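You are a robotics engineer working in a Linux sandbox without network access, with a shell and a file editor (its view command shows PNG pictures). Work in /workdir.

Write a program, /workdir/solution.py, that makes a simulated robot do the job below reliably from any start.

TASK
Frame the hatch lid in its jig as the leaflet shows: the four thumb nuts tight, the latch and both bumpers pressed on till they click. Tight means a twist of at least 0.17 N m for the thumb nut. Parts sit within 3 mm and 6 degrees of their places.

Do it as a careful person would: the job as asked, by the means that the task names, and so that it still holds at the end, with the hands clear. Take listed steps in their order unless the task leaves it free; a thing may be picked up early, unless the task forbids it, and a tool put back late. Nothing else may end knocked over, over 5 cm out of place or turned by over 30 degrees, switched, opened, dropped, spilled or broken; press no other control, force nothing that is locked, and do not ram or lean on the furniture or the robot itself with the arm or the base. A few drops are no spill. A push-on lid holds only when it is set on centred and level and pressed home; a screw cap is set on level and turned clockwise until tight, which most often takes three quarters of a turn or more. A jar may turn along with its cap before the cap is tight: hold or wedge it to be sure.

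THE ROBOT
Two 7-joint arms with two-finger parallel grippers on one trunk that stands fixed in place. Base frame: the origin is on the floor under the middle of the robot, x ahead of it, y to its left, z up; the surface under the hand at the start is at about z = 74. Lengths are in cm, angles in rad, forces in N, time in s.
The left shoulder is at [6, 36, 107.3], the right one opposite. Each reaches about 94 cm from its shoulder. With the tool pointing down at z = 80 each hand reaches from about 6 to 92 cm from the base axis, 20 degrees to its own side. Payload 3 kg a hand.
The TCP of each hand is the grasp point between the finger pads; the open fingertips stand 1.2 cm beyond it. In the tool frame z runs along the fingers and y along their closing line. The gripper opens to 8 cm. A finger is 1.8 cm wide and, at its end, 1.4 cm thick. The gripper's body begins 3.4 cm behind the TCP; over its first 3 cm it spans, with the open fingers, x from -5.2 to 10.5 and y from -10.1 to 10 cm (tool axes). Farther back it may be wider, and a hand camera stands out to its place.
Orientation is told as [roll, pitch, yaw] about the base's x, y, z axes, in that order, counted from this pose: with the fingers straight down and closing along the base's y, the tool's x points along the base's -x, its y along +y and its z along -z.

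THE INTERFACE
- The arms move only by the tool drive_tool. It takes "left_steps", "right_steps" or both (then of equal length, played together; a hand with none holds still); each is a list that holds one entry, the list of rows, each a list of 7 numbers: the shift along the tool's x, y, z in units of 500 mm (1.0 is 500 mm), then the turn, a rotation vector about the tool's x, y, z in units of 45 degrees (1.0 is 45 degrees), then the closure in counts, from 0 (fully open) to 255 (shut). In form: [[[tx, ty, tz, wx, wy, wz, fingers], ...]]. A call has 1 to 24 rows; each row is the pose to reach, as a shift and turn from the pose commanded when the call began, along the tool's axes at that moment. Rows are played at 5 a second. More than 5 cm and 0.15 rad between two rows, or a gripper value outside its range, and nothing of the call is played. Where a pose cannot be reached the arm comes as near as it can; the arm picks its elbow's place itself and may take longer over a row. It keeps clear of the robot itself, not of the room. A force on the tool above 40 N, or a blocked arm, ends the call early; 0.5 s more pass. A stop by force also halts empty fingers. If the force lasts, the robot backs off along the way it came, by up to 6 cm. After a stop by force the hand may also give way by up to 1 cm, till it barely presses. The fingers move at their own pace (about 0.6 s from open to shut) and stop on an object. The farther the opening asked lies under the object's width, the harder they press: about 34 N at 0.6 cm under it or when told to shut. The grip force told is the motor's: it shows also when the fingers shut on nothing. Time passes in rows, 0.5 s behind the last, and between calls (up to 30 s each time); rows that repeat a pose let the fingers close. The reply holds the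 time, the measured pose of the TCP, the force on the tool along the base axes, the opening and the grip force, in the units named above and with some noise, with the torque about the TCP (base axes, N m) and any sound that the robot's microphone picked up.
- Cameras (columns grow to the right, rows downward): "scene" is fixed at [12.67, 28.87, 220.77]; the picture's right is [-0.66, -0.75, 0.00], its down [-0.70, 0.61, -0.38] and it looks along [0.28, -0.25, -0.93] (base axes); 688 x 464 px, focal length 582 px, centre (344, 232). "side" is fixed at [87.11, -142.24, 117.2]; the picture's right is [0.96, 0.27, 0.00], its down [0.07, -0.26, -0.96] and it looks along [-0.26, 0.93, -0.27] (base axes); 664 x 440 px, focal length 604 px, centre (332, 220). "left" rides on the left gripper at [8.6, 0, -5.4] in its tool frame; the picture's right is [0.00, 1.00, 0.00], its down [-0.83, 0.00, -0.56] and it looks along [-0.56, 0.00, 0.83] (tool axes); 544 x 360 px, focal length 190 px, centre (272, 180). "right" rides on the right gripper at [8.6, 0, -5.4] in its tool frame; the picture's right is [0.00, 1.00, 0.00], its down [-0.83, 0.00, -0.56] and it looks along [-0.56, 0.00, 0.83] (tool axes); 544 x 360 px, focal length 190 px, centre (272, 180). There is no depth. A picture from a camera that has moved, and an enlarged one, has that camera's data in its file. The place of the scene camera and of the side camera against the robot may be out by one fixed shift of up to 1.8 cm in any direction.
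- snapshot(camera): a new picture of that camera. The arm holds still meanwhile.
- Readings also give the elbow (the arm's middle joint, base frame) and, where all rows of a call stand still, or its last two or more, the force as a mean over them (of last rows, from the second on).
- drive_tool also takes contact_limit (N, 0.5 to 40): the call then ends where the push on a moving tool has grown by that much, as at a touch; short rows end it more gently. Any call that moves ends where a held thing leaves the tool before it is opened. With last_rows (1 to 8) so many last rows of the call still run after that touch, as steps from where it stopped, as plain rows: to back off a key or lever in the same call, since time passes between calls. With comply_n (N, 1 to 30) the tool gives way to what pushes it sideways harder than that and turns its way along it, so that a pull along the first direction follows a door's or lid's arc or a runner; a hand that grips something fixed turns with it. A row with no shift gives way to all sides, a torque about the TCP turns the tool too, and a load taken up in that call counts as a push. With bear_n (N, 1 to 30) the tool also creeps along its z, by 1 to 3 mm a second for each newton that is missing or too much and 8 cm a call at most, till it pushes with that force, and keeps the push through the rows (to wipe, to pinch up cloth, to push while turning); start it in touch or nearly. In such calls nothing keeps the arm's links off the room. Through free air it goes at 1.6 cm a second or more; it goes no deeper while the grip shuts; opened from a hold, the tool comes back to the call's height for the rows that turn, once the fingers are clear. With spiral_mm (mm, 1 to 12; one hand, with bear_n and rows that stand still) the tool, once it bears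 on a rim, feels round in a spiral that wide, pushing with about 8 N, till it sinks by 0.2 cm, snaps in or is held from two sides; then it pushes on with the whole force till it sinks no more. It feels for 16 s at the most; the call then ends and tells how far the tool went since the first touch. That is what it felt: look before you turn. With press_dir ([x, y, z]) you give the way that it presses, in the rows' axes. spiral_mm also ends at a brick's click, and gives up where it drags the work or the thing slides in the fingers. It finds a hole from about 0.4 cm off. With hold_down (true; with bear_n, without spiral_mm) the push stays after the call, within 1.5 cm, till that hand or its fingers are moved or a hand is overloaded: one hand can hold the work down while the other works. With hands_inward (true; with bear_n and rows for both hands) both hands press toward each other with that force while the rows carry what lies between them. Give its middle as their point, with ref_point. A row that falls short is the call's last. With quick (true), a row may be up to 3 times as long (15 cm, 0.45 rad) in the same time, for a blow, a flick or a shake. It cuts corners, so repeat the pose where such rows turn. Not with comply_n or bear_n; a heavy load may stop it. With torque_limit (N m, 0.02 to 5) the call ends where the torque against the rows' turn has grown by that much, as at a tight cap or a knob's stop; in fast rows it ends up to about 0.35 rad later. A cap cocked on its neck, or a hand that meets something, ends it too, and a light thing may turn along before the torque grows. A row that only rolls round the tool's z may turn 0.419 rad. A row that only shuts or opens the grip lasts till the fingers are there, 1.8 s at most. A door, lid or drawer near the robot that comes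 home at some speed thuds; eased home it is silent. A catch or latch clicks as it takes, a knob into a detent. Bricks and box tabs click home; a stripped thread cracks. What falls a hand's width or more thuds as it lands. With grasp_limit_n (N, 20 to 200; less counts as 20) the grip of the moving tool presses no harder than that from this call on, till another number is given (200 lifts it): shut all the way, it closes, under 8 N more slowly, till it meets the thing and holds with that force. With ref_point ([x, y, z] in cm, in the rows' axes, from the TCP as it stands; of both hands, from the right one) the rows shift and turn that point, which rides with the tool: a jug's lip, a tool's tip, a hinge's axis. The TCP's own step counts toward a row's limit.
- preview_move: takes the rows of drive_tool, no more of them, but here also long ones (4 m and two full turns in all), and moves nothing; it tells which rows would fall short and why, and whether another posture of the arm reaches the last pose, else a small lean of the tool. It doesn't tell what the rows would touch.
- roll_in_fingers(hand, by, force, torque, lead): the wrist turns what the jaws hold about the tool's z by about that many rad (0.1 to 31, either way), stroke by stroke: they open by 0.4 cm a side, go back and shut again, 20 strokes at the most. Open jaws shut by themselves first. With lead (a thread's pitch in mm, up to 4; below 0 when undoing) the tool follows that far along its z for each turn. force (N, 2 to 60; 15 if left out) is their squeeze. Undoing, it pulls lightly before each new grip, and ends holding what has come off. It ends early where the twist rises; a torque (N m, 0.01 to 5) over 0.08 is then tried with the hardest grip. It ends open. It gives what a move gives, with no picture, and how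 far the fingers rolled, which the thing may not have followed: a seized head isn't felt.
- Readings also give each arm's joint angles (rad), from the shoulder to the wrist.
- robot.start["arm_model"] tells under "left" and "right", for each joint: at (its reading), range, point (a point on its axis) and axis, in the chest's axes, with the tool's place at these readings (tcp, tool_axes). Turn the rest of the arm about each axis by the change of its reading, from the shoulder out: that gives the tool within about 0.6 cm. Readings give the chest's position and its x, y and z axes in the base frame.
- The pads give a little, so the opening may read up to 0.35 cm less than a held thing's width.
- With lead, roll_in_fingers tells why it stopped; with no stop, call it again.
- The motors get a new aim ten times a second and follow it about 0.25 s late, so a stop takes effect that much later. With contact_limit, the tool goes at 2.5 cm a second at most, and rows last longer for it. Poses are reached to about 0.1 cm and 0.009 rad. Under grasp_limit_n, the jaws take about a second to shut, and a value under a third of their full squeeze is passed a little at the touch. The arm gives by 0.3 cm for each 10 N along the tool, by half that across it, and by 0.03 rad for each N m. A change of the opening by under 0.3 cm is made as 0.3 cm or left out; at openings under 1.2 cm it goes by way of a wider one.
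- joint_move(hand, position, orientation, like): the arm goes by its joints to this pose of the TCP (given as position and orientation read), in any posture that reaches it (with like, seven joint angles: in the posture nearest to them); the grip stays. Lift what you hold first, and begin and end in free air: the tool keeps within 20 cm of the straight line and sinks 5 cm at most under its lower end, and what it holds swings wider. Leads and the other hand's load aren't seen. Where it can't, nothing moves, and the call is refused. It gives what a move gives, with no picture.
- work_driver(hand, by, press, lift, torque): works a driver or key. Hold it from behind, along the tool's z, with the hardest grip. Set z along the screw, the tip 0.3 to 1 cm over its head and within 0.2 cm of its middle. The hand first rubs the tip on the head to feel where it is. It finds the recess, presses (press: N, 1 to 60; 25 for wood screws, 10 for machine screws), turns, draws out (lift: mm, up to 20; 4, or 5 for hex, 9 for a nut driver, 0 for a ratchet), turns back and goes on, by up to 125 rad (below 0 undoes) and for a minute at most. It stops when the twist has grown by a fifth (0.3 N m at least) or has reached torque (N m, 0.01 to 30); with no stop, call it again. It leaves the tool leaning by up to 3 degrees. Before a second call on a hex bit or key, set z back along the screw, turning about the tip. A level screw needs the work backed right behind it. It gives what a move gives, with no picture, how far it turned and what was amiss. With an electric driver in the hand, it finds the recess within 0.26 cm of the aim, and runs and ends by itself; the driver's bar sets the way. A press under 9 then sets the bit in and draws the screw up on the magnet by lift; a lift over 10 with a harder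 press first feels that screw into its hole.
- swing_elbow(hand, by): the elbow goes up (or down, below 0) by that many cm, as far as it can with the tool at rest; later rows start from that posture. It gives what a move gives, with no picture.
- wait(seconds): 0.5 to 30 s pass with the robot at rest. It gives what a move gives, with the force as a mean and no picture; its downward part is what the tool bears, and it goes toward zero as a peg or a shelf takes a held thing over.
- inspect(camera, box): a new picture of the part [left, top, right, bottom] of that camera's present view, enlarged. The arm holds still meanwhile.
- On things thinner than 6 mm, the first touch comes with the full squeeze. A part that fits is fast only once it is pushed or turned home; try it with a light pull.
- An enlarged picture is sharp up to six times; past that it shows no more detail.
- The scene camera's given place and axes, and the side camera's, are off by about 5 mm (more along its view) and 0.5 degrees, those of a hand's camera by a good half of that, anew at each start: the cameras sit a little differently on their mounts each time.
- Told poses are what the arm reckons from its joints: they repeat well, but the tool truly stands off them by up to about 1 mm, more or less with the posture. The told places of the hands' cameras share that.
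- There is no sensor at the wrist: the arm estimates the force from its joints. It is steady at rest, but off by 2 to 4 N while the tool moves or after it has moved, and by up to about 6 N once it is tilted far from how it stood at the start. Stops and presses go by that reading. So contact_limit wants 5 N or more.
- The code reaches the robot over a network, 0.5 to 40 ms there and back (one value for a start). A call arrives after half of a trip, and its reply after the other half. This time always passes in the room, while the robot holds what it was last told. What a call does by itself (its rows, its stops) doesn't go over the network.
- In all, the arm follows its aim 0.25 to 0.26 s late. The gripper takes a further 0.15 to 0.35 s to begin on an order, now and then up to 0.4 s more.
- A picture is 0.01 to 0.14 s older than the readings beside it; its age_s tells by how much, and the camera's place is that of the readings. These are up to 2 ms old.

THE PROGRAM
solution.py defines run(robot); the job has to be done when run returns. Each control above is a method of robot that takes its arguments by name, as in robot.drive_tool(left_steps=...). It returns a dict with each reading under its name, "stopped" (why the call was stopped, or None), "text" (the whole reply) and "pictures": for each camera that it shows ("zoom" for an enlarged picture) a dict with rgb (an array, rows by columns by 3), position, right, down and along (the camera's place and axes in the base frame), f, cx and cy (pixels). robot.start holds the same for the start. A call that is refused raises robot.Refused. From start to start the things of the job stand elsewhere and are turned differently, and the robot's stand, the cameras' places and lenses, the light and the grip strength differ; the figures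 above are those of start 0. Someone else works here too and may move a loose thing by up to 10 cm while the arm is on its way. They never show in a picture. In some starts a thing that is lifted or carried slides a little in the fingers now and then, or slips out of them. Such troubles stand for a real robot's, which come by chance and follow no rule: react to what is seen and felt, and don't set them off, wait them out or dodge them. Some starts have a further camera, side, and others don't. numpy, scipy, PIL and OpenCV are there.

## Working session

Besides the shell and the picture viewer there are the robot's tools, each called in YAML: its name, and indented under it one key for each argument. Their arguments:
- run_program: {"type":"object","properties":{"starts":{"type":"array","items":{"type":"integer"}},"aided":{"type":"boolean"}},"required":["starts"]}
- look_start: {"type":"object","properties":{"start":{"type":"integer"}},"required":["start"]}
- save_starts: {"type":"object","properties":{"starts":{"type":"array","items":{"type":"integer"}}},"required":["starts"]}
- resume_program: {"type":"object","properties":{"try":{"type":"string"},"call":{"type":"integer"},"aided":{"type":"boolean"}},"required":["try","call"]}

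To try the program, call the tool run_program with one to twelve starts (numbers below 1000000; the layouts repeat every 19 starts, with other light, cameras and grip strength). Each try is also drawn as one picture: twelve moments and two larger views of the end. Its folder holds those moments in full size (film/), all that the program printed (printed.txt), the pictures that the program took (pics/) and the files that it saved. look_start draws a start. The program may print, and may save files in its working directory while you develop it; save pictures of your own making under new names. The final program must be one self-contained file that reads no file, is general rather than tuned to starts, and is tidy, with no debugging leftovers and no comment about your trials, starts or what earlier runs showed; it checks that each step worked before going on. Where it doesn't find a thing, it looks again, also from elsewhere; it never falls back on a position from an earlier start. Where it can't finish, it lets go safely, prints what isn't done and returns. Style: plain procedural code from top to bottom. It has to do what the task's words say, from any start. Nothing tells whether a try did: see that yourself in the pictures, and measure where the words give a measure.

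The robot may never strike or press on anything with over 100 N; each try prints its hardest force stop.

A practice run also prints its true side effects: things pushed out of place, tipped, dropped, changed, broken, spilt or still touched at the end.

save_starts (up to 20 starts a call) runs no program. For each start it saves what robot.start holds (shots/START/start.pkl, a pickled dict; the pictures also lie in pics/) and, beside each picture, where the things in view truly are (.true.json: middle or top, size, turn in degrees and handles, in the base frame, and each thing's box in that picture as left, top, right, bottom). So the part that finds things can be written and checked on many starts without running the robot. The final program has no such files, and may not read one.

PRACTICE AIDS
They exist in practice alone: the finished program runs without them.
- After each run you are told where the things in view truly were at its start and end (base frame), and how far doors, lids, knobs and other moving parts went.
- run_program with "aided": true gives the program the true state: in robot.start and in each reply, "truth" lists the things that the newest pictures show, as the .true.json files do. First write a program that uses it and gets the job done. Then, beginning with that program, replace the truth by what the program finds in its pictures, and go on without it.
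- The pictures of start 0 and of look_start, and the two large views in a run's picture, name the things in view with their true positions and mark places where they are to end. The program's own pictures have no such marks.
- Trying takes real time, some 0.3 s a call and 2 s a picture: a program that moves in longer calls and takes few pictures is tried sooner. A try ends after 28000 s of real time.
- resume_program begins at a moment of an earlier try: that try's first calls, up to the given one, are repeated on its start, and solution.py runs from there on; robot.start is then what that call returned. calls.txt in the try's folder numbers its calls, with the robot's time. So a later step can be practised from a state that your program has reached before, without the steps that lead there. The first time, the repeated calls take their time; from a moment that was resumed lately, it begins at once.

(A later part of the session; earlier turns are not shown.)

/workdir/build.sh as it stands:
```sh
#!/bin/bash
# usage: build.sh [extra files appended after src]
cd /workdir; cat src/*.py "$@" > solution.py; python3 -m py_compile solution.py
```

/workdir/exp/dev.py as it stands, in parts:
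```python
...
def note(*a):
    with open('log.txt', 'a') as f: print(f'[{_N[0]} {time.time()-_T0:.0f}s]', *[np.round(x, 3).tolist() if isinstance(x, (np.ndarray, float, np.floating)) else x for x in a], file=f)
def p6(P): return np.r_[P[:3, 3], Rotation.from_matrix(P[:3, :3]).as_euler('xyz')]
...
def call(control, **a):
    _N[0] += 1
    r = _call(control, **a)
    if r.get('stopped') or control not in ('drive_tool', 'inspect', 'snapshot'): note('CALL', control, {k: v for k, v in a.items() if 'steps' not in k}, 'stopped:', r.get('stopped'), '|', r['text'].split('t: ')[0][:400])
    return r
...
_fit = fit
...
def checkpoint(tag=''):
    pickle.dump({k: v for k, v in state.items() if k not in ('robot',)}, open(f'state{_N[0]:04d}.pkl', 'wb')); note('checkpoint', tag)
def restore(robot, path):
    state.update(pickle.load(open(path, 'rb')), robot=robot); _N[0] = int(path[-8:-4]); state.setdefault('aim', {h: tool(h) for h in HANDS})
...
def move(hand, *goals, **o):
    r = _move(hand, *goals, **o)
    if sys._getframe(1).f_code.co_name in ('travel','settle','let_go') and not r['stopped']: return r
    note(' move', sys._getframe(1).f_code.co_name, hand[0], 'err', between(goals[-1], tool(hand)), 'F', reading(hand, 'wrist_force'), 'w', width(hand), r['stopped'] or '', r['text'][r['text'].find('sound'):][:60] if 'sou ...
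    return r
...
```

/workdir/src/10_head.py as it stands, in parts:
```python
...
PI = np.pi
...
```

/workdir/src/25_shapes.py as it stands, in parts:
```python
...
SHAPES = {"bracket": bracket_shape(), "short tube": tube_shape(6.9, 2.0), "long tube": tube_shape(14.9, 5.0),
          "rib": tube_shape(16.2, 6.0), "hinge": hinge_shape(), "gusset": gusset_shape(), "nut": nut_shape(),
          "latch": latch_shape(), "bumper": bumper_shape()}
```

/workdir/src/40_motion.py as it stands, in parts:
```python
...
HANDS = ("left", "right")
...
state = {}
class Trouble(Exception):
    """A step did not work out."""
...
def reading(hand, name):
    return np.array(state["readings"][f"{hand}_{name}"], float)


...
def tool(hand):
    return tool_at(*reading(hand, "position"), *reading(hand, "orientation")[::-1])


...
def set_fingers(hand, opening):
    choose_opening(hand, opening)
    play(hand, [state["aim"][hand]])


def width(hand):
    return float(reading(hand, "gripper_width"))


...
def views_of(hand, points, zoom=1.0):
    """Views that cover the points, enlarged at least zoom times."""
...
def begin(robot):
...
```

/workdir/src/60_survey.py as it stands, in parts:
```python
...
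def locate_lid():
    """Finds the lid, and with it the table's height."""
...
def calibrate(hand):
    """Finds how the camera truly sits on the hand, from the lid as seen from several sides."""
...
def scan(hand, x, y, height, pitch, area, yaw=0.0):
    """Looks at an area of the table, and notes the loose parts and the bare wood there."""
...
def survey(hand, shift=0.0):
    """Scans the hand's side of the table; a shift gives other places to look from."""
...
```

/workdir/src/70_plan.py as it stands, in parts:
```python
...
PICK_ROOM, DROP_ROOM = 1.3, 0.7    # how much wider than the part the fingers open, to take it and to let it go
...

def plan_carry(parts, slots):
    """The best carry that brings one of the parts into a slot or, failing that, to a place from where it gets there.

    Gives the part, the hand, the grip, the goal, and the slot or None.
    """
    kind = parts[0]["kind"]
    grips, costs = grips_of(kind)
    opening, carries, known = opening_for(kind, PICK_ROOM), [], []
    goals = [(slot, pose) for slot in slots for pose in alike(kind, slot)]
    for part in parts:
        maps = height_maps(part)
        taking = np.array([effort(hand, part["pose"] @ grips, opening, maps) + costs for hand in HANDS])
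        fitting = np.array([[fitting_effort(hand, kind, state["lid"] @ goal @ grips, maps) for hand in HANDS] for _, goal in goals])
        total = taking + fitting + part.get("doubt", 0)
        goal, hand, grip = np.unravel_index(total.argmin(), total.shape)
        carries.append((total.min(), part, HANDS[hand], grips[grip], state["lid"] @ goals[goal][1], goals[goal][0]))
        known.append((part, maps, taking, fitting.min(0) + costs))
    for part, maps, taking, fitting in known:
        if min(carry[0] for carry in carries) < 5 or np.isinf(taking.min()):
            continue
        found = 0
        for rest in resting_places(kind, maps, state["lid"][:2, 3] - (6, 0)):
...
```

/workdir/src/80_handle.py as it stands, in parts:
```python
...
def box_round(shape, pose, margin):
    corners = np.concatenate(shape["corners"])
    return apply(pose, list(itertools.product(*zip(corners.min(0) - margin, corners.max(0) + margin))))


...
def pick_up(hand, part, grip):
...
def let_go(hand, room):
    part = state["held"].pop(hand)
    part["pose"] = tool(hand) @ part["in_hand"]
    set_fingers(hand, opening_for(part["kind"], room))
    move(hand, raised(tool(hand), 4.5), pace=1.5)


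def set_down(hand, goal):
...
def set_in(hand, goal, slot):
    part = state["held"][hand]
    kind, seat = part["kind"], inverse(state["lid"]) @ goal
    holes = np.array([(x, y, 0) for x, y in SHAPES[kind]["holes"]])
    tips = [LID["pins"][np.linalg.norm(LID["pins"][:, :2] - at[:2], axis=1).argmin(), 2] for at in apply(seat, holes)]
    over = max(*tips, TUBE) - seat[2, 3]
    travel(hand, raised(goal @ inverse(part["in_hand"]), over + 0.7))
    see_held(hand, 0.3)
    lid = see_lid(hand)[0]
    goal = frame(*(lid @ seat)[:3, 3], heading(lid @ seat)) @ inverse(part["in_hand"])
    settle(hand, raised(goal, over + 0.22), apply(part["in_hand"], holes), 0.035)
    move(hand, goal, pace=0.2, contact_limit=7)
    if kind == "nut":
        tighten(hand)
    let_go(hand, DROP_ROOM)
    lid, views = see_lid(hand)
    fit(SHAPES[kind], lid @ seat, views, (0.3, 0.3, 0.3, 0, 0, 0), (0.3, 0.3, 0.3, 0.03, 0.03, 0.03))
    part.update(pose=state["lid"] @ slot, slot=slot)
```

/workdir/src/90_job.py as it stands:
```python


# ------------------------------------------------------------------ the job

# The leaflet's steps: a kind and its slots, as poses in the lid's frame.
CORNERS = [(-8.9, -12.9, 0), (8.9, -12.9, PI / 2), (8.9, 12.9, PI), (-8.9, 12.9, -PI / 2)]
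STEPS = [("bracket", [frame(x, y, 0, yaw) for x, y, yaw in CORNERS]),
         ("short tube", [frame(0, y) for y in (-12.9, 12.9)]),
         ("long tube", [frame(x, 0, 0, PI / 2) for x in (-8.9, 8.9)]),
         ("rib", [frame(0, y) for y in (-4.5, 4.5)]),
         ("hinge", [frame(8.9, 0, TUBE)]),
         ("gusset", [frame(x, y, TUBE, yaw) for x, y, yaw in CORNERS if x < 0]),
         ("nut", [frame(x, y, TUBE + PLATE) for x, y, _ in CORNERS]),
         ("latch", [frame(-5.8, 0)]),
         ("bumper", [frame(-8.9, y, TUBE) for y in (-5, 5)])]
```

```bash
cd /workdir
cat >> src/90_job.py <<'E'


def loose(kind):
    return [part for part in state["parts"] if part["kind"] == kind and "slot" not in part]


def open_slots(slots):
    return [slot for slot in slots if not any(np.allclose(part.get("slot", 0), slot) for part in state["parts"])]


def look_again(hand, part):
    """Forgets where the part was, and scans round that place."""
    x, y = part["pose"][:2, 3]
    state["parts"] = [other for other in state["parts"] if other is not part]
    scan(hand, x - 5, y, 26, 0.2, (x - 15, x + 15, y - 18, y + 18))


def do_step(kind, slots):
    for _ in range(len(slots) + 10):
        if not open_slots(slots):
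            return
        if not loose(kind):
            for hand in HANDS:
                survey(hand, 8)
            continue
        part, hand, grip, goal, slot = plan_carry(loose(kind), open_slots(slots))
        try:
            pick_up(hand, part, grip)
            if slot is None:
                set_down(hand, goal)
            else:
                set_in(hand, goal, slot)
        except Trouble as trouble:
            print(trouble)
            if hand in state["held"]:
                let_go(hand, PICK_ROOM)
            look_again(hand, part)
    raise Trouble(f"the {kind} step took too many tries")
E
python3 - <<'E'
def sub(f,a,b):
    s=open(f).read(); assert a in s,(f,a); open(f,'w').write(s.replace(a,b))
sub('/workdir/src/80_handle.py','move(hand, goal, pace=0.2, contact_limit=7)','move(hand, goal, pace=0.2, contact_limit=7 if kind == "nut" else 14)')
sub('/workdir/src/70_plan.py','part.get("doubt", 0)','doubt(part)')
sub('/workdir/src/70_plan.py','def plan_carry(','''def doubt(part):
    return 25 * max(0.55 - part["share"], 0)


def plan_carry(''')
E
cat >> exp/dev.py <<'E'
_plan_carry = plan_carry
def plan_carry(parts, slots):
    checkpoint(parts[0]['kind'])
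    out = part, hand, grip, goal, slot = _plan_carry(parts, slots)
    note('PLAN', part['kind'], hand, p6(part['pose'])[[0, 1, 5]].round(1), 'grip', p6(grip).round(2), 'to', p6(goal)[[0, 1, 5]].round(1), slot is not None)
    return out
E
cat > exp/t2.py <<'E'
def tighten(hand):
    checkpoint('tighten')
    for i in range(5):
        r = call('roll_in_fingers', hand=hand, by=12.0, lead=1.0, force=20, torque=0.25)
        note(r['text'][:500].replace('\n',' ; '), p6(tool(hand)), width(hand))
    raise SystemExit
def run(robot):
    restore(robot, '/workdir/runs/011_start0/state0265.pkl')
    try:
        for kind, slots in STEPS: do_step(kind, slots)
    except SystemExit: pass
E
./build.sh exp/dev.py exp/t2.py
```

```text
(no output)
```

resume_program:
  try: "011_start0"
  call: 265

```text
start 0: the program ran to its end; ended at 675 s after 186 calls; force stops 0; side effects: none; picture: runs/012_start0/film.png
truly, at the start (base frame, cm): drilled corner bracket middle [42.8, 17.5, 74.6], turned 45.0 degrees; drilled corner bracket middle [56.0, 24.6, 74.6], turned -70.0 degrees; drilled corner bracket middle [43.1, 28.6, 74.6], turned 169.0 degrees; drilled corner bracket middle [68.9, 18.1, 74.6], turned -94.0 degrees; long frame tube middle [73.5, -24.0, 74.6], turned 174.0 degrees; short frame tube middle [72.7, 43.8, 74.6], turned -173.0 degrees; cross rib middle [80.0, -39.0, 74.6], turned -106.0 degrees; corner gusset middle [46.2, 41.8, 74.6], turned -21.0 degrees; long frame tube middle [64.4, -60.5, 74.6], turned -41.0 degrees; short frame tube middle [78.9, 0.6, 74.6], turned 166.0 degrees; cross rib middle [62.9, -35.0, 74.6], turned -173.0 degrees; corner gusset middle [66.8, 32.2, 74.6], turned 59.0 degrees; lid hinge middle [40.5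, -4.0, 75.3], turned -92.0 degrees; slam latch middle [70.1, -42.9, 75.4], turned -162.0 degrees; thumb nut middle [56.8, -27.6, 74.9], turned 58.0 degrees; thumb nut middle [50.9, -26.9, 74.9], turned 117.0 degrees
truly, at the end (base frame, cm): drilled corner bracket middle [54.4, -15.6, 75.5], turned 0.0 degrees; drilled corner bracket middle [67.4, 5.5, 75.5], turned 180.0 degrees; drilled corner bracket middle [67.5, -15.7, 75.5], turned 90.0 degrees; drilled corner bracket middle [54.4, 5.5, 75.5], turned -90.0 degrees; long frame tube middle [73.6, -22.6, 74.6], turned -176.0 degrees; short frame tube middle [60.9, 7.8, 75.5], turned 0.0 degrees; cross rib middle [61.0, -0.6, 75.5], turned 180.0 degrees; corner gusset middle [54.5, -15.4, 76.8], turned 0.0 degrees; long frame tube middle [64.4, -60.5, 74.6], turned -41.0 degrees; short frame tube middle [61.0, -17.9, 75.5], turned 180.0 degrees; cross rib middle [61.0, -9.6, 75.5], turned 0.0 degrees; corner gusset middle [54.5, 5.3, 76.8], turned -90.0 degrees; lid hinge middle [70.0, -5.0, 77.5], turned -90.0 degrees; slam latch middle [70.1, -42.9, 75.4], turned -162.0 degrees; thumb nut middle [56.8, -27.6, 74.9], turned 58.0 degrees; thumb nut middle [52.0, -18.0, 77.3], turned 168.0 degrees
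the right arm was held up on its way
the right arm was held up on its way
```

```bash
cd /workdir && cut -c1-230 runs/012_start0/log.txt | grep -v "move pick_up" | head -120; sed -n '195,268p' runs/012_start0/calls.txt | awk '{printf "%s:%s:%s ",$1,$2,substr($4,1,1)}'; echo;  sed -n '195,268p' runs/011_start0/calls.txt | awk '{printf "%s:%s:%s ",$1,$2,substr($4,1,1)}'
```

```text
[265 48s] checkpoint rib
[265 48s] PLAN rib right [63.0, -34.9, 0.1] grip [0.0, 0.0, 1.5, 3.14, 0.0, 3.14] to [61.0, -9.5, 3.1] True
[271 54s] checkpoint rib
[271 54s] PLAN rib right [62.9, -34.9, 0.1] grip [0.0, 0.0, 1.5, 3.14, 0.0, 3.14] to [61.0, -9.5, 3.1] True
[274 56s] fit f0274_1_see_loose d [-0.002, -0.093, -0.066, 0.0, 0.0, 0.0] q 0.94 183 2
[280 59s] fit f0280_2_see_held d [-0.033, -0.036, 0.026, -0.0, -0.005, 0.001] q 0.9 113 2
[284 64s] fit f0284_3_see_held d [0.032, 0.013, -0.177, -0.0, 0.011, 0.003] q 0.81 132 2
[288 65s] fit f0288_4_see_lid d [0.01, 0.025, -0.012, 0.003, -0.0, 0.0] q 0.55 1029 4
[296 69s]  settle 0.051 8
[297 71s]  move set_in r err [0.048, 0.033, -0.031, 0.004, 0.003, 0.001] F [-0.6, 0.3, 0.8] w 1.18  
[303 74s] fit f0303_5_see_lid d [0.01, 0.05, 0.017, 0.002, -0.001, 0.002] q 0.51 1376 4
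[303 74s] fit f0303_6_set_in d [-0.059, -0.039, -0.01, 0.0, -0.003, -0.003] q 0.83 209 4
[303 74s] checkpoint rib
[303 74s] PLAN rib right [80.0, -38.9, 1.3] grip [0.0, 0.0, 1.5, 3.14, 0.0, 3.14] to [61.0, -0.5, -0.0] True
[306 76s] fit f0306_7_see_loose d [-0.112, -0.03, -0.045, 0.0, 0.0, 0.001] q 0.94 183 2
[312 79s] fit f0312_8_see_held d [0.008, -0.026, -0.046, -0.0, -0.006, -0.001] q 0.92 114 2
[315 83s] fit f0315_9_see_held d [-0.015, 0.036, -0.074, 0.0, 0.011, 0.002] q 0.93 115 2
[319 85s] fit f0319_10_see_lid d [0.026, 0.067, -0.01, 0.001, -0.002, 0.001] q 0.58 1324 4
[324 87s]  settle 0.05 5
[325 89s]  move set_in r err [0.036, 0.032, -0.029, -0.0, -0.002, -0.001] F [1.4, -0.2, 2.0] w 1.18  
[331 92s] fit f0331_11_see_lid d [0.02, 0.071, -0.034, 0.002, -0.002, 0.002] q 0.57 1583 4
[331 92s] fit f0331_12_set_in d [0.013, -0.013, -0.014, 0.001, 0.0, -0.003] q 0.89 211 4
[331 92s] checkpoint hinge
[331 92s] PLAN hinge right [40.3, -4.0, -0.0] grip [1.05, 0.0, 2.2, 3.14, 0.0, -1.57] to [69.9, -5.0, -0.0] True
[334 94s] fit f0334_13_see_loose d [-0.001, -0.041, -0.029, -0.0, 0.0, -0.002] q 0.74 238 2
[341 97s] fit f0341_14_see_held d [-0.001, 0.028, 0.05, -0.007, -0.005, 0.0] q 0.91 121 3
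[342 98s] CALL drive_tool {} stopped: stopped in row 4 (right hand): the held thing left the tool; the commanded pose is now the measured one | 
[342 98s]  move travel r err [-1.779, 24.241, 0.382, 0.004, -0.004, 0.021] F [1.5, -0.1, 2.0] w 0.0 stopped in row 4 (right hand): the held thing left the tool; the commanded pose is now the measured one 
[349 104s] checkpoint hinge
[349 104s] PLAN hinge right [40.6, -3.9, -0.0] grip [1.05, 0.0, 2.2, 3.14, 0.0, -1.57] to [69.9, -5.0, -0.0] True
[352 106s] fit f0352_15_see_loose d [0.006, -0.005, -0.003, -0.0, 0.0, -0.0] q 0.76 239 2
[359 110s] fit f0359_16_see_held d [0.004, -0.047, -0.088, 0.003, 0.01, 0.001] q 0.87 121 3
[363 113s] fit f0363_17_see_held d [-0.001, -0.008, 0.077, -0.003, -0.01, -0.001] q 0.82 113 3
[365 114s] fit f0365_18_see_lid d [0.016, 0.115, -0.075, 0.003, 0.004, 0.002] q 0.66 908 2
[373 118s]  settle 0.089 8
[374 121s]  move set_in r err [-0.04, 0.003, -0.127, -0.003, 0.001, -0.004] F [-0.4, 0.3, 2.1] w 0.14  
[378 124s] fit f0378_19_see_lid d [0.016, 0.094, -0.038, 0.003, 0.004, 0.002] q 0.47 1657 2
[378 124s] fit f0378_20_set_in d [-0.04, 0.006, 0.116, -0.007, -0.009, 0.003] q 0.66 272 2
[378 124s] checkpoint gusset
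[378 124s] PLAN gusset left [67.6, 28.9, 1.0] grip [2.93, 2.93, 1.65, 3.14, 0.0, 2.36] to [52.1, 7.9, -1.6] True
[381 127s] fit f0381_21_see_loose d [-0.02, -0.012, -0.002, -0.0, -0.0, -0.0] q 0.87 161 1
[387 130s] fit f0387_22_see_held d [-0.014, -0.01, -0.013, 0.009, -0.004, -0.001] q 0.94 165 2
[390 134s] fit f0390_23_see_held d [0.038, 0.005, -0.001, -0.002, -0.005, -0.002] q 0.91 158 2
[394 135s] fit f0394_24_see_lid d [0.116, 0.154, 0.038, 0.001, -0.006, 0.004] q 0.77 1406 4
[402 140s]  settle 0.038 8
[403 142s]  move set_in l err [-0.032, 0.002, -0.045, -0.005, 0.001, 0.0] F [-0.4, 0.1, 0.9] w 0.12  
[409 145s] fit f0409_25_see_lid d [0.089, 0.169, 0.015, 0.0, -0.005, 0.003] q 0.66 1918 4
[409 145s] fit f0409_26_set_in d [-0.012, -0.003, 0.019, 0.003, -0.006, -0.003] q 0.82 205 4
[409 145s] checkpoint gusset
[409 145s] PLAN gusset left [43.0, 40.4, -0.4] grip [2.93, 2.93, 1.65, 3.14, 0.0, 2.36] to [52.1, -17.9, -0.0] True
[411 147s] fit f0411_27_see_loose d [-0.068, 0.033, -0.023, 0.0, 0.0, 0.001] q 0.91 159 1
[417 150s] fit f0417_28_see_held d [-0.008, -0.03, 0.007, 0.007, 0.0, -0.004] q 0.95 156 2
[420 154s] fit f0420_29_see_held d [-0.019, 0.011, -0.074, -0.003, 0.003, -0.0] q 0.88 165 2
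[424 155s] fit f0424_30_see_lid d [0.147, 0.137, 0.031, 0.001, -0.002, -0.001] q 0.58 997 4
[426 156s]  settle 0.03 2
[427 158s]  move set_in l err [-0.044, 0.057, 0.01, 0.001, -0.001, 0.001] F [-0.7, 0.0, -0.6] w 0.12  
[433 162s] fit f0433_31_see_lid d [0.129, 0.147, 0.055, 0.001, -0.001, -0.0] q 0.59 1385 4
[433 162s] fit f0433_32_set_in d [0.053, 0.011, -0.006, 0.003, -0.004, -0.003] q 0.79 184 4
[433 162s] checkpoint nut
[433 162s] PLAN nut right [50.9, -26.9, -0.0] grip [0.0, 0.0, 1.85, 3.14, 0.0, 2.75] to [52.1, -17.9, 1.2] True
[436 165s] fit f0436_33_see_loose d [-0.06, -0.035, -0.006, -0.0, -0.0, -0.0] q 0.8 91 1
[441 168s] fit f0441_34_see_held d [0.033, 0.035, -0.047, 0.001, -0.008, 0.0] q 0.87 86 1
[443 171s] fit f0443_35_see_held d [0.043, -0.014, -0.022, 0.001, -0.004, -0.0] q 0.87 86 1
[444 172s] fit f0444_36_see_lid d [-0.02, 0.024, 0.045, -0.0, 0.002, 0.002] q 0.61 424 1
[445 172s]  settle 0.024 1
[446 177s] CALL drive_tool {'contact_limit': 7} stopped: stopped in row 6 (right hand): the force on the tool changed by as much as was asked; the commanded pose now lies on the row's line, as far along as the tool got | 
[446 177s]  move set_in r err [-0.019, 0.04, -0.528, -0.001, -0.005, -0.004] F [-0.9, 0.1, 1.8] w 2.3 stopped in row 6 (right hand): the force on the tool changed by as much as was asked; the commanded pose now lies on the row's l
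[446 177s] checkpoint tighten
[447 274s] CALL roll_in_fingers {'hand': 'right', 'by': 12.0, 'lead': 1.0, 'force': 20, 'torque': 0.25} stopped: None | 
[447 274s] t: 477.0 ; left_position: [37.87, 39.9, 102.11] ; left_orientation: [0.0, -0.004, 0.002] ; left_wrist_force: [0.4, 0.4, -0.4] ; left_mean force: [0.43, 0.32, -0.31] ; left_ft_torque: [0.0, 0.0, -0.06] ; left_gripper_wid
[448 372s] CALL roll_in_fingers {'hand': 'right', 'by': 12.0, 'lead': 1.0, 'force': 20, 'torque': 0.25} stopped: None | 
[448 372s] t: 527.3 ; left_position: [37.87, 39.9, 102.11] ; left_orientation: [0.0, -0.004, 0.002] ; left_wrist_force: [-0.6, 1.0, -0.5] ; left_mean force: [-0.58, 1.03, -0.45] ; left_ft_torque: [0.08, -0.18, -0.03] ; left_grippe
[449 469s] CALL roll_in_fingers {'hand': 'right', 'by': 12.0, 'lead': 1.0, 'force': 20, 'torque': 0.25} stopped: None | 
[449 469s] t: 577.2 ; left_position: [37.87, 39.9, 102.11] ; left_orientation: [0.0, -0.004, 0.002] ; left_wrist_force: [-0.2, 1.0, -0.4] ; left_mean force: [-0.22, 1.05, -0.45] ; left_ft_torque: [-0.08, -0.21, -0.15] ; left_gripp
[450 600s] CALL roll_in_fingers {'hand': 'right', 'by': 12.0, 'lead': 1.0, 'force': 20, 'torque': 0.25} stopped: None | 
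[450 600s] t: 639.5 ; left_position: [37.87, 39.9, 102.11] ; left_orientation: [0.0, -0.004, 0.002] ; left_wrist_force: [-0.8, -0.4, -0.8] ; left_mean force: [-0.73, -0.28, -0.87] ; left_ft_torque: [0.12, -0.2, -0.09] ; left_gripp
[451 672s] CALL roll_in_fingers {'hand': 'right', 'by': 12.0, 'lead': 1.0, 'force': 20, 'torque': 0.25} stopped: the twist at the wrist rose to the torque asked for | 
[451 672s] t: 675.2 ; left_position: [37.87, 39.9, 102.11] ; left_orientation: [0.0, -0.004, 0.002] ; left_wrist_force: [-0.3, -0.9, -0.9] ; left_mean force: [-0.31, -0.89, -0.91] ; left_ft_torque: [0.3, -0.02, -0.12] ; left_gripp
195:218.4:d 196:220.2:d 197:221.3:d 198:222.2:d 199:222.2:i 200:225.1:d 201:225.1:i 202:225.2:i 203:225.2:i 204:225.2:i 205:225.2:i 206:226.2:d 207:226.9:d 208:227.6:d 209:229.9:d 210:231.1:d 211:232.6:d 212:232.6:i 213:232.6:i 214:232.7:i 215:232.7:i 216:238.4:d 217:239.3:d 218:239.3:i 219:239.3:i 220:240.3:d 221:242.0:d 222:243.2:d 223:243.9:d 224:243.9:i 225:243.9:i 226:245.4:d 227:245.4:i 228:245.4:i 229:245.5:i 230:245.5:i 231:245.6:i 232:245.6:i 233:246.5:d 234:248.8:d 235:249.9:d 236:251.5:d 237:251.5:i 238:251.5:i 239:251.6:i 240:251.6:i 241:253.6:d 242:253.7:i 243:253.7:i 244:254.8:d 245:256.6:d 246:257.7:d 247:258.6:d 248:258.6:i 249:258.6:i 250:263.6:d 251:263.6:i 252:263.7:i 253:263.7:i 254:263.8:i 255:263.8:i 256:263.8:i 257:264.8:d 258:265.5:d 259:266.2:d 260:266.9:d 261:270.1:d 262:271.0:d 263:272.5:d 264:272.5:i 265:272.6:i 266:275.8:d 267:279.3:d 268:279.3:i 
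195:218.4:d 196:220.2:d 197:221.3:d 198:222.2:d 199:222.2:i 200:225.1:d 201:225.1:i 202:225.2:i 203:225.2:i 204:225.2:i 205:225.2:i 206:226.2:d 207:226.9:d 208:227.6:d 209:229.9:d 210:231.1:d 211:232.6:d 212:232.6:i 213:232.6:i 214:232.7:i 215:232.7:i 216:238.4:d 217:239.3:d 218:239.3:i 219:239.3:i 220:240.3:d 221:242.0:d 222:243.2:d 223:243.9:d 224:243.9:i 225:243.9:i 226:247.5:d 227:247.5:i 228:247.6:i 229:247.6:i 230:247.6:i 231:247.7:i 232:247.7:i 233:248.6:d 234:250.9:d 235:252.4:d 236:253.9:d 237:253.9:i 238:253.9:i 239:254.0:i 240:254.0:i 241:257.8:d 242:257.8:i 243:257.8:i 244:258.8:d 245:260.7:d 246:261.8:d 247:262.6:d 248:262.6:i 249:262.6:i 250:267.6:d 251:267.6:i 252:267.6:i 253:267.7:i 254:267.7:i 255:267.8:i 256:267.8:i 257:268.7:d 258:269.5:d 259:270.2:d 260:270.9:d 261:272.3:d 262:273.4:d 263:274.9:d 264:274.9:i 265:275.0:i 266:278.3:d 267:278.4:i 268:278.4:i 
```

View /workdir/runs/012_start0/f0394_24_see_lid.jpg

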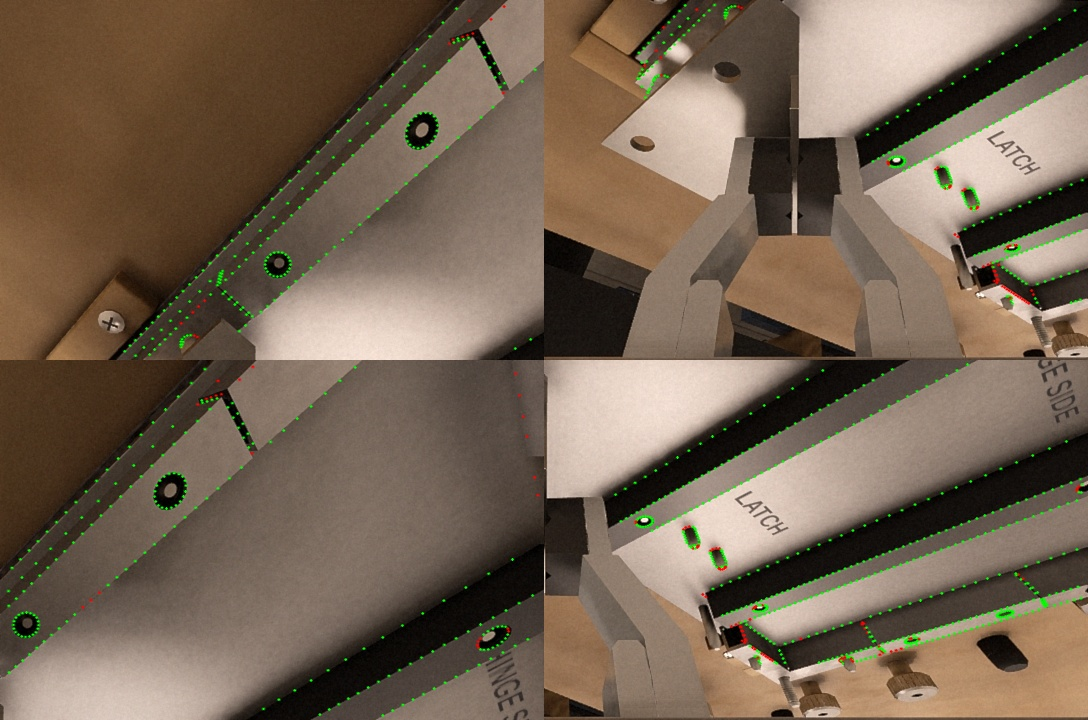

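```bash
cd /workdir
grep " t: " runs/012_start0/log.txt | python3 -c "
import sys
for l in sys.stdin: print(l[-60:].strip())"
```

```text
-0.13, 0 [51.97, -18.03, 78.67, -3.126, 0.012, 1.355] 3.62
0.07, -0.18 [52.0, -17.96, 78.62, -3.12, 0.004, 1.917] 3.62
2, -0.06 [52.03, -17.99, 78.54, -3.112, -0.012, 2.468] 3.62
, -0.21,  [52.09, -17.98, 78.66, -3.112, -0.004, 2.69] 3.71
.01] ; r [51.91, -18.03, 78.68, -3.142, -0.03, -2.608] 3.62
```

```bash
cd /workdir && cat > exp/t2.py <<'E'
def tighten(hand):
    checkpoint('tighten'); part = state['held'][hand]; P = tool(hand) @ part['in_hand']
    def look(tag):
        nonlocal P
        V = views_of(hand, box_round(SHAPES['nut'], P, 0.5), 3)
        P = _fit(SHAPES['nut'], P, V, (0, 0, .2, 0, 0, 0), (.03, .03, .3, .01, .01, 0))[0]
        note(tag, 'nut', (P[:3, 3] - state['lid'][:3, 3]), 'tool', p6(tool(hand))[:3], 'F', reading(hand, 'wrist_force'), 'T', reading(hand, 'ft_torque'), width(hand), state['readings']['t'])
    def roll(a, op, **o):
        n = int(abs(a) / .4) + 1
        return call('drive_tool', **{hand + '_steps': [[[0, 0, 0, 0, 0, a * (k + 1) / n / (PI / 4), 255 * (1 - op / 8)] for k in range(n)]]}, **o)
    look('start')
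    for i in range(9):
        room = state['readings'][hand + " joints allow a turn about the tool's z of"]
        a = min(max(room) - .35, 5)
        r = roll(a, 0, torque_limit=0.2, **(dict(bear_n=5) if i == 0 else {})); look(f'turned {a:.1f} {room}')
        state['aim'][hand] = tool(hand); set_fingers(hand, 3.3)
        if r['stopped']: break
        room = state['readings'][hand + " joints allow a turn about the tool's z of"]
        roll(max(min(room) + .35, -5), 3.3)
        state['aim'][hand] = tool(hand); G = tool(hand); G[2, 3] = P[2, 3] + 1.9; move(hand, G); set_fingers(hand, 0)
    r = call('roll_in_fingers', hand=hand, by=6.0, lead=1.0, force=20, torque=0.25); look('rolled'); note(r['text'][-300:], [k for k in r if not k.startswith(('left', 'right'))])
    raise SystemExit
def run(robot):
    begin(robot); locate_lid()
    for hand in HANDS: calibrate(hand); survey(hand)
    try:
        for kind, slots in STEPS: do_step(kind, slots)
    except SystemExit: pass
E
./build.sh exp/dev.py exp/t2.py
```

```text
(no output)
```

run_program:
  starts: [1,15,16]

```text
start 1: the program crashed; ended at 268 s after 231 calls; force stops 0; side effects: none; picture: runs/013_start1/film.png
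truly, at the start (base frame, cm): drilled corner bracket middle [61.5, 47.1, 74.6], turned 122.0 degrees; drilled corner bracket middle [57.7, 29.0, 74.6], turned -85.0 degrees; drilled corner bracket middle [85.9, 39.3, 74.6], turned -43.0 degrees; drilled corner bracket middle [75.9, 17.2, 74.6], turned -5.0 degrees; long frame tube middle [72.6, -21.7, 74.6], turned -169.0 degrees; short frame tube middle [42.8, 28.0, 74.6], turned -166.0 degrees; cross rib middle [61.1, -23.3, 74.6], turned 80.0 degrees; corner gusset middle [73.9, 56.9, 74.6], turned -88.0 degrees; long frame tube middle [76.9, 3.7, 74.6], turned 71.0 degrees; short frame tube middle [42.8, 50.7, 74.6], turned -178.0 degrees; cross rib middle [82.6, -32.3, 74.6], turned -124.0 degrees; corner gusset middle [74.9, 29.8, 74.6], turned 161.0 degrees; lid hinge middle [43.4, 7.4, 75.3], turned -98.0 degrees; slam latch middle [42.8, -38.6, 75.4], turned 9.0 degrees; thumb nut middle [37.4, 3.2, 74.9], turned 11.0 degrees; thumb nut middle [55.4, -26.8, 74.9], turned 59.0 degrees
truly, at the end (base frame, cm): drilled corner bracket middle [67.5, -5.5, 75.5], turned 90.0 degrees; drilled corner bracket middle [54.5, 15.6, 75.5], turned -90.0 degrees; drilled corner bracket middle [54.4, -5.5, 75.5], turned 0.0 degrees; drilled corner bracket middle [67.6, 15.6, 75.5], turned 180.0 degrees; long frame tube middle [69.9, 5.0, 75.5], turned -90.0 degrees; short frame tube middle [61.0, 18.0, 75.5], turned 0.0 degrees; cross rib middle [61.1, -23.3, 74.6], turned 80.0 degrees; corner gusset middle [73.9, 56.9, 74.6], turned -88.0 degrees; long frame tube middle [76.9, 3.7, 74.6], turned 71.0 degrees; short frame tube middle [61.0, -7.9, 75.5], turned 0.0 degrees; cross rib middle [82.6, -32.3, 74.6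], turned -124.0 degrees; corner gusset middle [74.9, 29.8, 74.6], turned 161.0 degrees; lid hinge middle [43.4, 7.4, 75.3], turned -98.0 degrees; slam latch middle [42.8, -38.6, 75.4], turned 9.0 degrees; thumb nut middle [37.4, 3.2, 74.9], turned 11.0 degrees; thumb nut middle [55.4, -26.8, 74.9], turned 59.0 degrees
Traceback (most recent call last):
  File "solution.py", line 1264, in run
    for kind, slots in STEPS: do_step(kind, slots)
                              ~~~~~~~^^^^^^^^^^^^^
  File "solution.py", line 1174, in do_step
    part, hand, grip, goal, slot = plan_carry(loose(kind), open_slots(slots))
                                   ~~~~~~~~~~^^^^^^^^^^^^^^^^^^^^^^^^^^^^^^^^
  File "solution.py", line 1235, in plan_carry
    out = part, hand, grip, goal, slot = _plan_carry(parts, slots)
                                         ~~~~~~~~~~~^^^^^^^^^^^^^^
  File "solution.py", line 1034, in plan_carry
    raise Trouble(f"no way was found to carry a {kind}")
<run_path>.Trouble: no way was found to carry a long tube

start 15: the program crashed; ended at 433 s after 421 calls; force stops 0; side effects: none; picture: runs/013_start15/film.png
truly, at the start (base frame, cm): drilled corner bracket middle [42.8, 25.4, 74.6], turned 64.0 degrees; drilled corner bracket middle [73.3, 36.0, 74.6], turned 43.0 degrees; drilled corner bracket middle [60.5, 26.0, 74.6], turned -139.0 degrees; drilled corner bracket middle [76.1, 2.7, 74.6], turned -90.0 degrees; long frame tube middle [57.4, -40.5, 74.6], turned 4.0 degrees; short frame tube middle [47.5, 34.6, 74.6], turned -66.0 degrees; cross rib middle [71.5, -25.8, 74.6], turned -16.0 degrees; corner gusset middle [61.1, 50.4, 74.6], turned -57.0 degrees; long frame tube middle [55.7, -29.7, 74.6], turned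 -106.0 degrees; short frame tube middle [58.4, 39.3, 74.6], turned 118.0 degrees; cross rib middle [47.8, -30.1, 74.6], turned -90.0 degrees; corner gusset middle [71.8, 24.5, 74.6], turned -137.0 degrees; lid hinge middle [45.2, -2.1, 75.3], turned -95.0 degrees; slam latch middle [65.4, -45.9, 75.4], turned 84.0 degrees; thumb nut middle [37.3, 7.5, 74.9], turned -152.0 degrees; thumb nut middle [76.0, -5.7, 74.9], turned 3.0 degrees
truly, at the end (base frame, cm): drilled corner bracket middle [54.5, -10.6, 75.5], turned 0.0 degrees; drilled corner bracket middle [67.5, -10.5, 75.5], turned 90.0 degrees; drilled corner bracket middle [67.6, 10.6, 75.5], turned 180.0 degrees; drilled corner bracket middle [54.5, 10.6, 75.5], turned -90.0 degrees; long frame tube middle [57.4, -40.6, 74.6], turned 3.0 degrees; short frame tube middle [61.0, -12.9, 75.5], turned -180.0 degrees; cross rib middle [61.0, 4.5, 75.5], turned 0.0 degrees; corner gusset middle [61.1, 50.4, 74.6], turned -57.0 degrees; long frame tube middle [69.9, 0.0, 75.5], turned -90.0 degrees; short frame tube middle [61.0, 12.9, 75.5], turned -179.0 degrees; cross rib middle [61.0, -4.5, 75.5], turned 0.0 degrees; corner gusset middle [71.8, 24.5, 74.6], turned -137.0 degrees; lid hinge middle [45.2, -2.0, 75.3], turned -96.0 degrees; slam latch middle [65.4, -45.9, 75.4], turned 84.0 degrees; thumb nut middle [37.3, 7.5, 74.9], turned -152.0 degrees; thumb nut middle [76.0, -5.7, 74.9], turned 3.0 degrees
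the fingers met something at the hinge
the fingers met something at the hinge
the fingers met something at the hinge
the fingers met something at the hinge
the fingers met something at the hinge
the fingers met something at the hinge
the fingers met something at the hinge
the fingers met something at the hinge
the fingers met something at the hinge
the fingers met something at the hinge
the fingers met something at the hinge
Traceback (most recent call last):
  File "solution.py", line 1264, in run
    for kind, slots in STEPS: do_step(kind, slots)
                              ~~~~~~~^^^^^^^^^^^^^
  File "solution.py", line 1186, in do_step
    raise Trouble(f"the {kind} step took too many tries")
<run_path>.Trouble: the hinge step took too many tries

start 16: the program ran to its end; ended at 463 s after 453 calls; force stops 0; side effects: none; picture: runs/013_start16/film.png
truly, at the start (base frame, cm): drilled corner bracket middle [71.1, 39.6, 74.6], turned -130.0 degrees; drilled corner bracket middle [61.9, 40.9, 74.6], turned 98.0 degrees; drilled corner bracket middle [91.7, 33.0, 74.6], turned 53.0 degrees; drilled corner bracket middle [66.1, 29.1, 74.6], turned -107.0 degrees; long frame tube middle [79.2, -12.9, 74.6], turned -176.0 degrees; short frame tube middle [62.1, 57.0, 74.6], turned 110.0 degrees; cross rib middle [58.4, -29.9, 74.6], turned 172.0 degrees; corner gusset middle [48.6, 40.1, 74.6], turned -71.0 degrees; long frame tube middle [72.5, -19.7, 74.6], turned -176.0 degrees; short frame tube middle [56.6, 30.2, 74.6], turned -98.0 degrees; cross rib middle [53.9, -44.1, 74.6], turned -174.0 degrees; corner gusset middle [74.8, 59.8, 74.6], turned 72.0 degrees; lid hinge middle [47.2, 15.4, 75.3], turned -70.0 degrees;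 slam latch middle [84.1, -35.3, 75.4], turned -111.0 degrees; thumb nut middle [54.7, -17.0, 74.9], turned 60.0 degrees; thumb nut middle [61.3, -37.0, 74.9], turned 155.0 degrees
truly, at the end (base frame, cm): drilled corner bracket middle [59.4, 15.5, 75.5], turned -90.0 degrees; drilled corner bracket middle [59.4, -5.6, 75.5], turned 0.0 degrees; drilled corner bracket middle [72.5, -5.6, 75.5], turned 90.0 degrees; drilled corner bracket middle [72.5, 15.4, 75.5], turned 180.0 degrees; long frame tube middle [74.9, 4.9, 75.5], turned -90.0 degrees; short frame tube middle [65.9, -8.0, 75.5], turned 0.0 degrees; cross rib middle [65.9, 0.4, 75.5], turned 0.0 degrees; corner gusset middle [59.6, -5.4, 76.8], turned 0.0 degrees; long frame tube middle [57.1, 5.0, 75.5], turned -90.0 degrees; short frame tube middle [65.9, 17.8, 75.5], turned -1.0 degrees; cross rib middle [66.0, 9.4, 75.5], turned -180.0 degrees; corner gusset middle [59.6, 15.3, 76.8], turned -90.0 degrees; lid hinge middle [75.1, 4.9, 77.5], turned -90.0 degrees; slam latch middle [84.1, -35.3, 75.4], turned -111.0 degrees; thumb nut middle [54.7, -17.0, 74.9], turned 60.0 degrees; thumb nut middle [57.0, -8.0, 77.6], turned 167.0 degrees
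the fingers met something at the hinge
```

```bash
cd /workdir; for r in runs/013_*; do echo $r; grep -v "move pick_up\|fit f\|checkpoint\|settle\|PLAN\|move set_in" $r/log.txt | cut -c1-230; done
```

```text
runs/013_start1
[179 189s] CALL drive_tool {'contact_limit': 14} stopped: stopped in row 7 (left hand): the force on the tool changed by as much as was asked; the commanded pose now lies on the row's line, as far along as the tool got | 
runs/013_start15
[181 185s] CALL drive_tool {'contact_limit': 14} stopped: stopped in row 7 (left hand): the force on the tool changed by as much as was asked; the commanded pose now lies on the row's line, as far along as the tool got | 
[238 231s] CALL drive_tool {} stopped: stopped in row 2 (right hand): the held thing left the tool; the commanded pose is now the measured one | 
[316 286s] CALL drive_tool {'contact_limit': 8} stopped: stopped in row 4 (right hand): the force on the tool changed by as much as was asked; the commanded pose now lies on the row's line, as far along as the tool got | 
[326 296s] CALL drive_tool {'contact_limit': 8} stopped: stopped in row 4 (right hand): the force on the tool changed by as much as was asked; the commanded pose now lies on the row's line, as far along as the tool got | 
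[336 307s] CALL drive_tool {'contact_limit': 8} stopped: stopped in row 4 (right hand): the force on the tool changed by as much as was asked; the commanded pose now lies on the row's line, as far along as the tool got | 
[346 317s] CALL drive_tool {'contact_limit': 8} stopped: stopped in row 3 (right hand): the force on the tool changed by as much as was asked; the commanded pose now lies on the row's line, as far along as the tool got | 
[356 328s] CALL drive_tool {'contact_limit': 8} stopped: stopped in row 4 (right hand): the force on the tool changed by as much as was asked; the commanded pose now lies on the row's line, as far along as the tool got | 
[366 337s] CALL drive_tool {'contact_limit': 8} stopped: stopped in row 4 (right hand): the force on the tool changed by as much as was asked; the commanded pose now lies on the row's line, as far along as the tool got | 
[376 346s] CALL drive_tool {'contact_limit': 8} stopped: stopped in row 4 (right hand): the force on the tool changed by as much as was asked; the commanded pose now lies on the row's line, as far along as the tool got | 
[386 356s] CALL drive_tool {'contact_limit': 8} stopped: stopped in row 4 (right hand): the force on the tool changed by as much as was asked; the commanded pose now lies on the row's line, as far along as the tool got | 
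[396 366s] CALL drive_tool {'contact_limit': 8} stopped: stopped in row 4 (right hand): the force on the tool changed by as much as was asked; the commanded pose now lies on the row's line, as far along as the tool got | 
[406 376s] CALL drive_tool {'contact_limit': 8} stopped: stopped in row 3 (right hand): the force on the tool changed by as much as was asked; the commanded pose now lies on the row's line, as far along as the tool got | 
[416 385s] CALL drive_tool {'contact_limit': 8} stopped: stopped in row 4 (right hand): the force on the tool changed by as much as was asked; the commanded pose now lies on the row's line, as far along as the tool got | 
runs/013_start16
[189 161s] CALL drive_tool {'contact_limit': 14} stopped: stopped in row 7 (left hand): the force on the tool changed by as much as was asked; the commanded pose now lies on the row's line, as far along as the tool got | 
[338 285s] CALL drive_tool {'contact_limit': 8} stopped: stopped in row 3 (left hand): the force on the tool changed by as much as was asked; the commanded pose now lies on the row's line, as far along as the tool got | 
[435 383s] CALL drive_tool {'contact_limit': 7} stopped: stopped in row 7 (right hand): the force on the tool changed by as much as was asked; the commanded pose now lies on the row's line, as far along as the tool got | 
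[436 384s] start nut [-8.94, -12.949, 2.086] tool [57.01, -7.93, 78.86] F [-0.7, -0.7, 1.9] T [-0.13, -0.09, 0.15] 2.29 421.3
[438 398s] turned 2.6 [2.967, -4.014] nut [-8.901, -12.956, 2.086] tool [57.09, -7.94, 78.79] F [0.0, 0.3, 3.5] T [0.04, -0.13, 0.18] 2.29 423.7
[441 404s]  move tighten r err [-0.02, 0.019, 0.04, 0.001, -0.002, 0.01] F [0.3, 0.3, -0.6] w 3.29  
[444 426s] turned 5.0 [5.411, -1.571] nut [-8.967, -12.943, 2.012] tool [56.98, -7.97, 78.79] F [-1.0, -0.1, -1.7] T [-0.09, -0.13, 0.01] 2.34 434.1
[447 431s]  move tighten r err [0.0, 0.009, 0.046, 0.002, -0.001, 0.007] F [-1.1, -0.2, 0.9] w 3.34  
[449 440s] CALL drive_tool {'torque_limit': 0.2} stopped: stopped in row 4 (right hand): the torque grew by the amount asked; the commanded pose is now the measured one | 
[450 441s] turned 5.0 [5.411, -1.571] nut [-8.989, -12.991, 1.928] tool [57.0, -7.97, 78.74] F [-2.0, -2.1, 1.8] T [-0.14, -0.19, 0.08] 2.3 442.2
[452 497s] CALL roll_in_fingers {'hand': 'right', 'by': 6.0, 'lead': 1.0, 'force': 20, 'torque': 0.25} stopped: None | 
[453 498s] rolled nut [-9.012, -13.012, 1.89] tool [56.96, -7.97, 78.63] F [-1.3, 0.6, 0.4] T [-0.21, -0.13, 0.09] 3.63 463.1
[453 498s] .13, 0.09]
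right_gripper_width: 3.63
right_finger_force: 0.0
right_joint angles: [0.63, 0.581, -0.122, 2.065, 0.154, 0.518, 0.876]
right_elbow: [26.11, -22.49, 129.2]
chest position: [-0.01, 0.0, 107.31]
chest axes: [[1.0, 0.0, 0.0], [0.0, 1.0, 0.0], [0.0, 0.0, 1.0]]
fingers rolled: 6.004
strokes: 3 ['stopped', 'text', 't', 'chest position', 'chest axes', 'fingers rolled', 'strokes', 'pictures']
```

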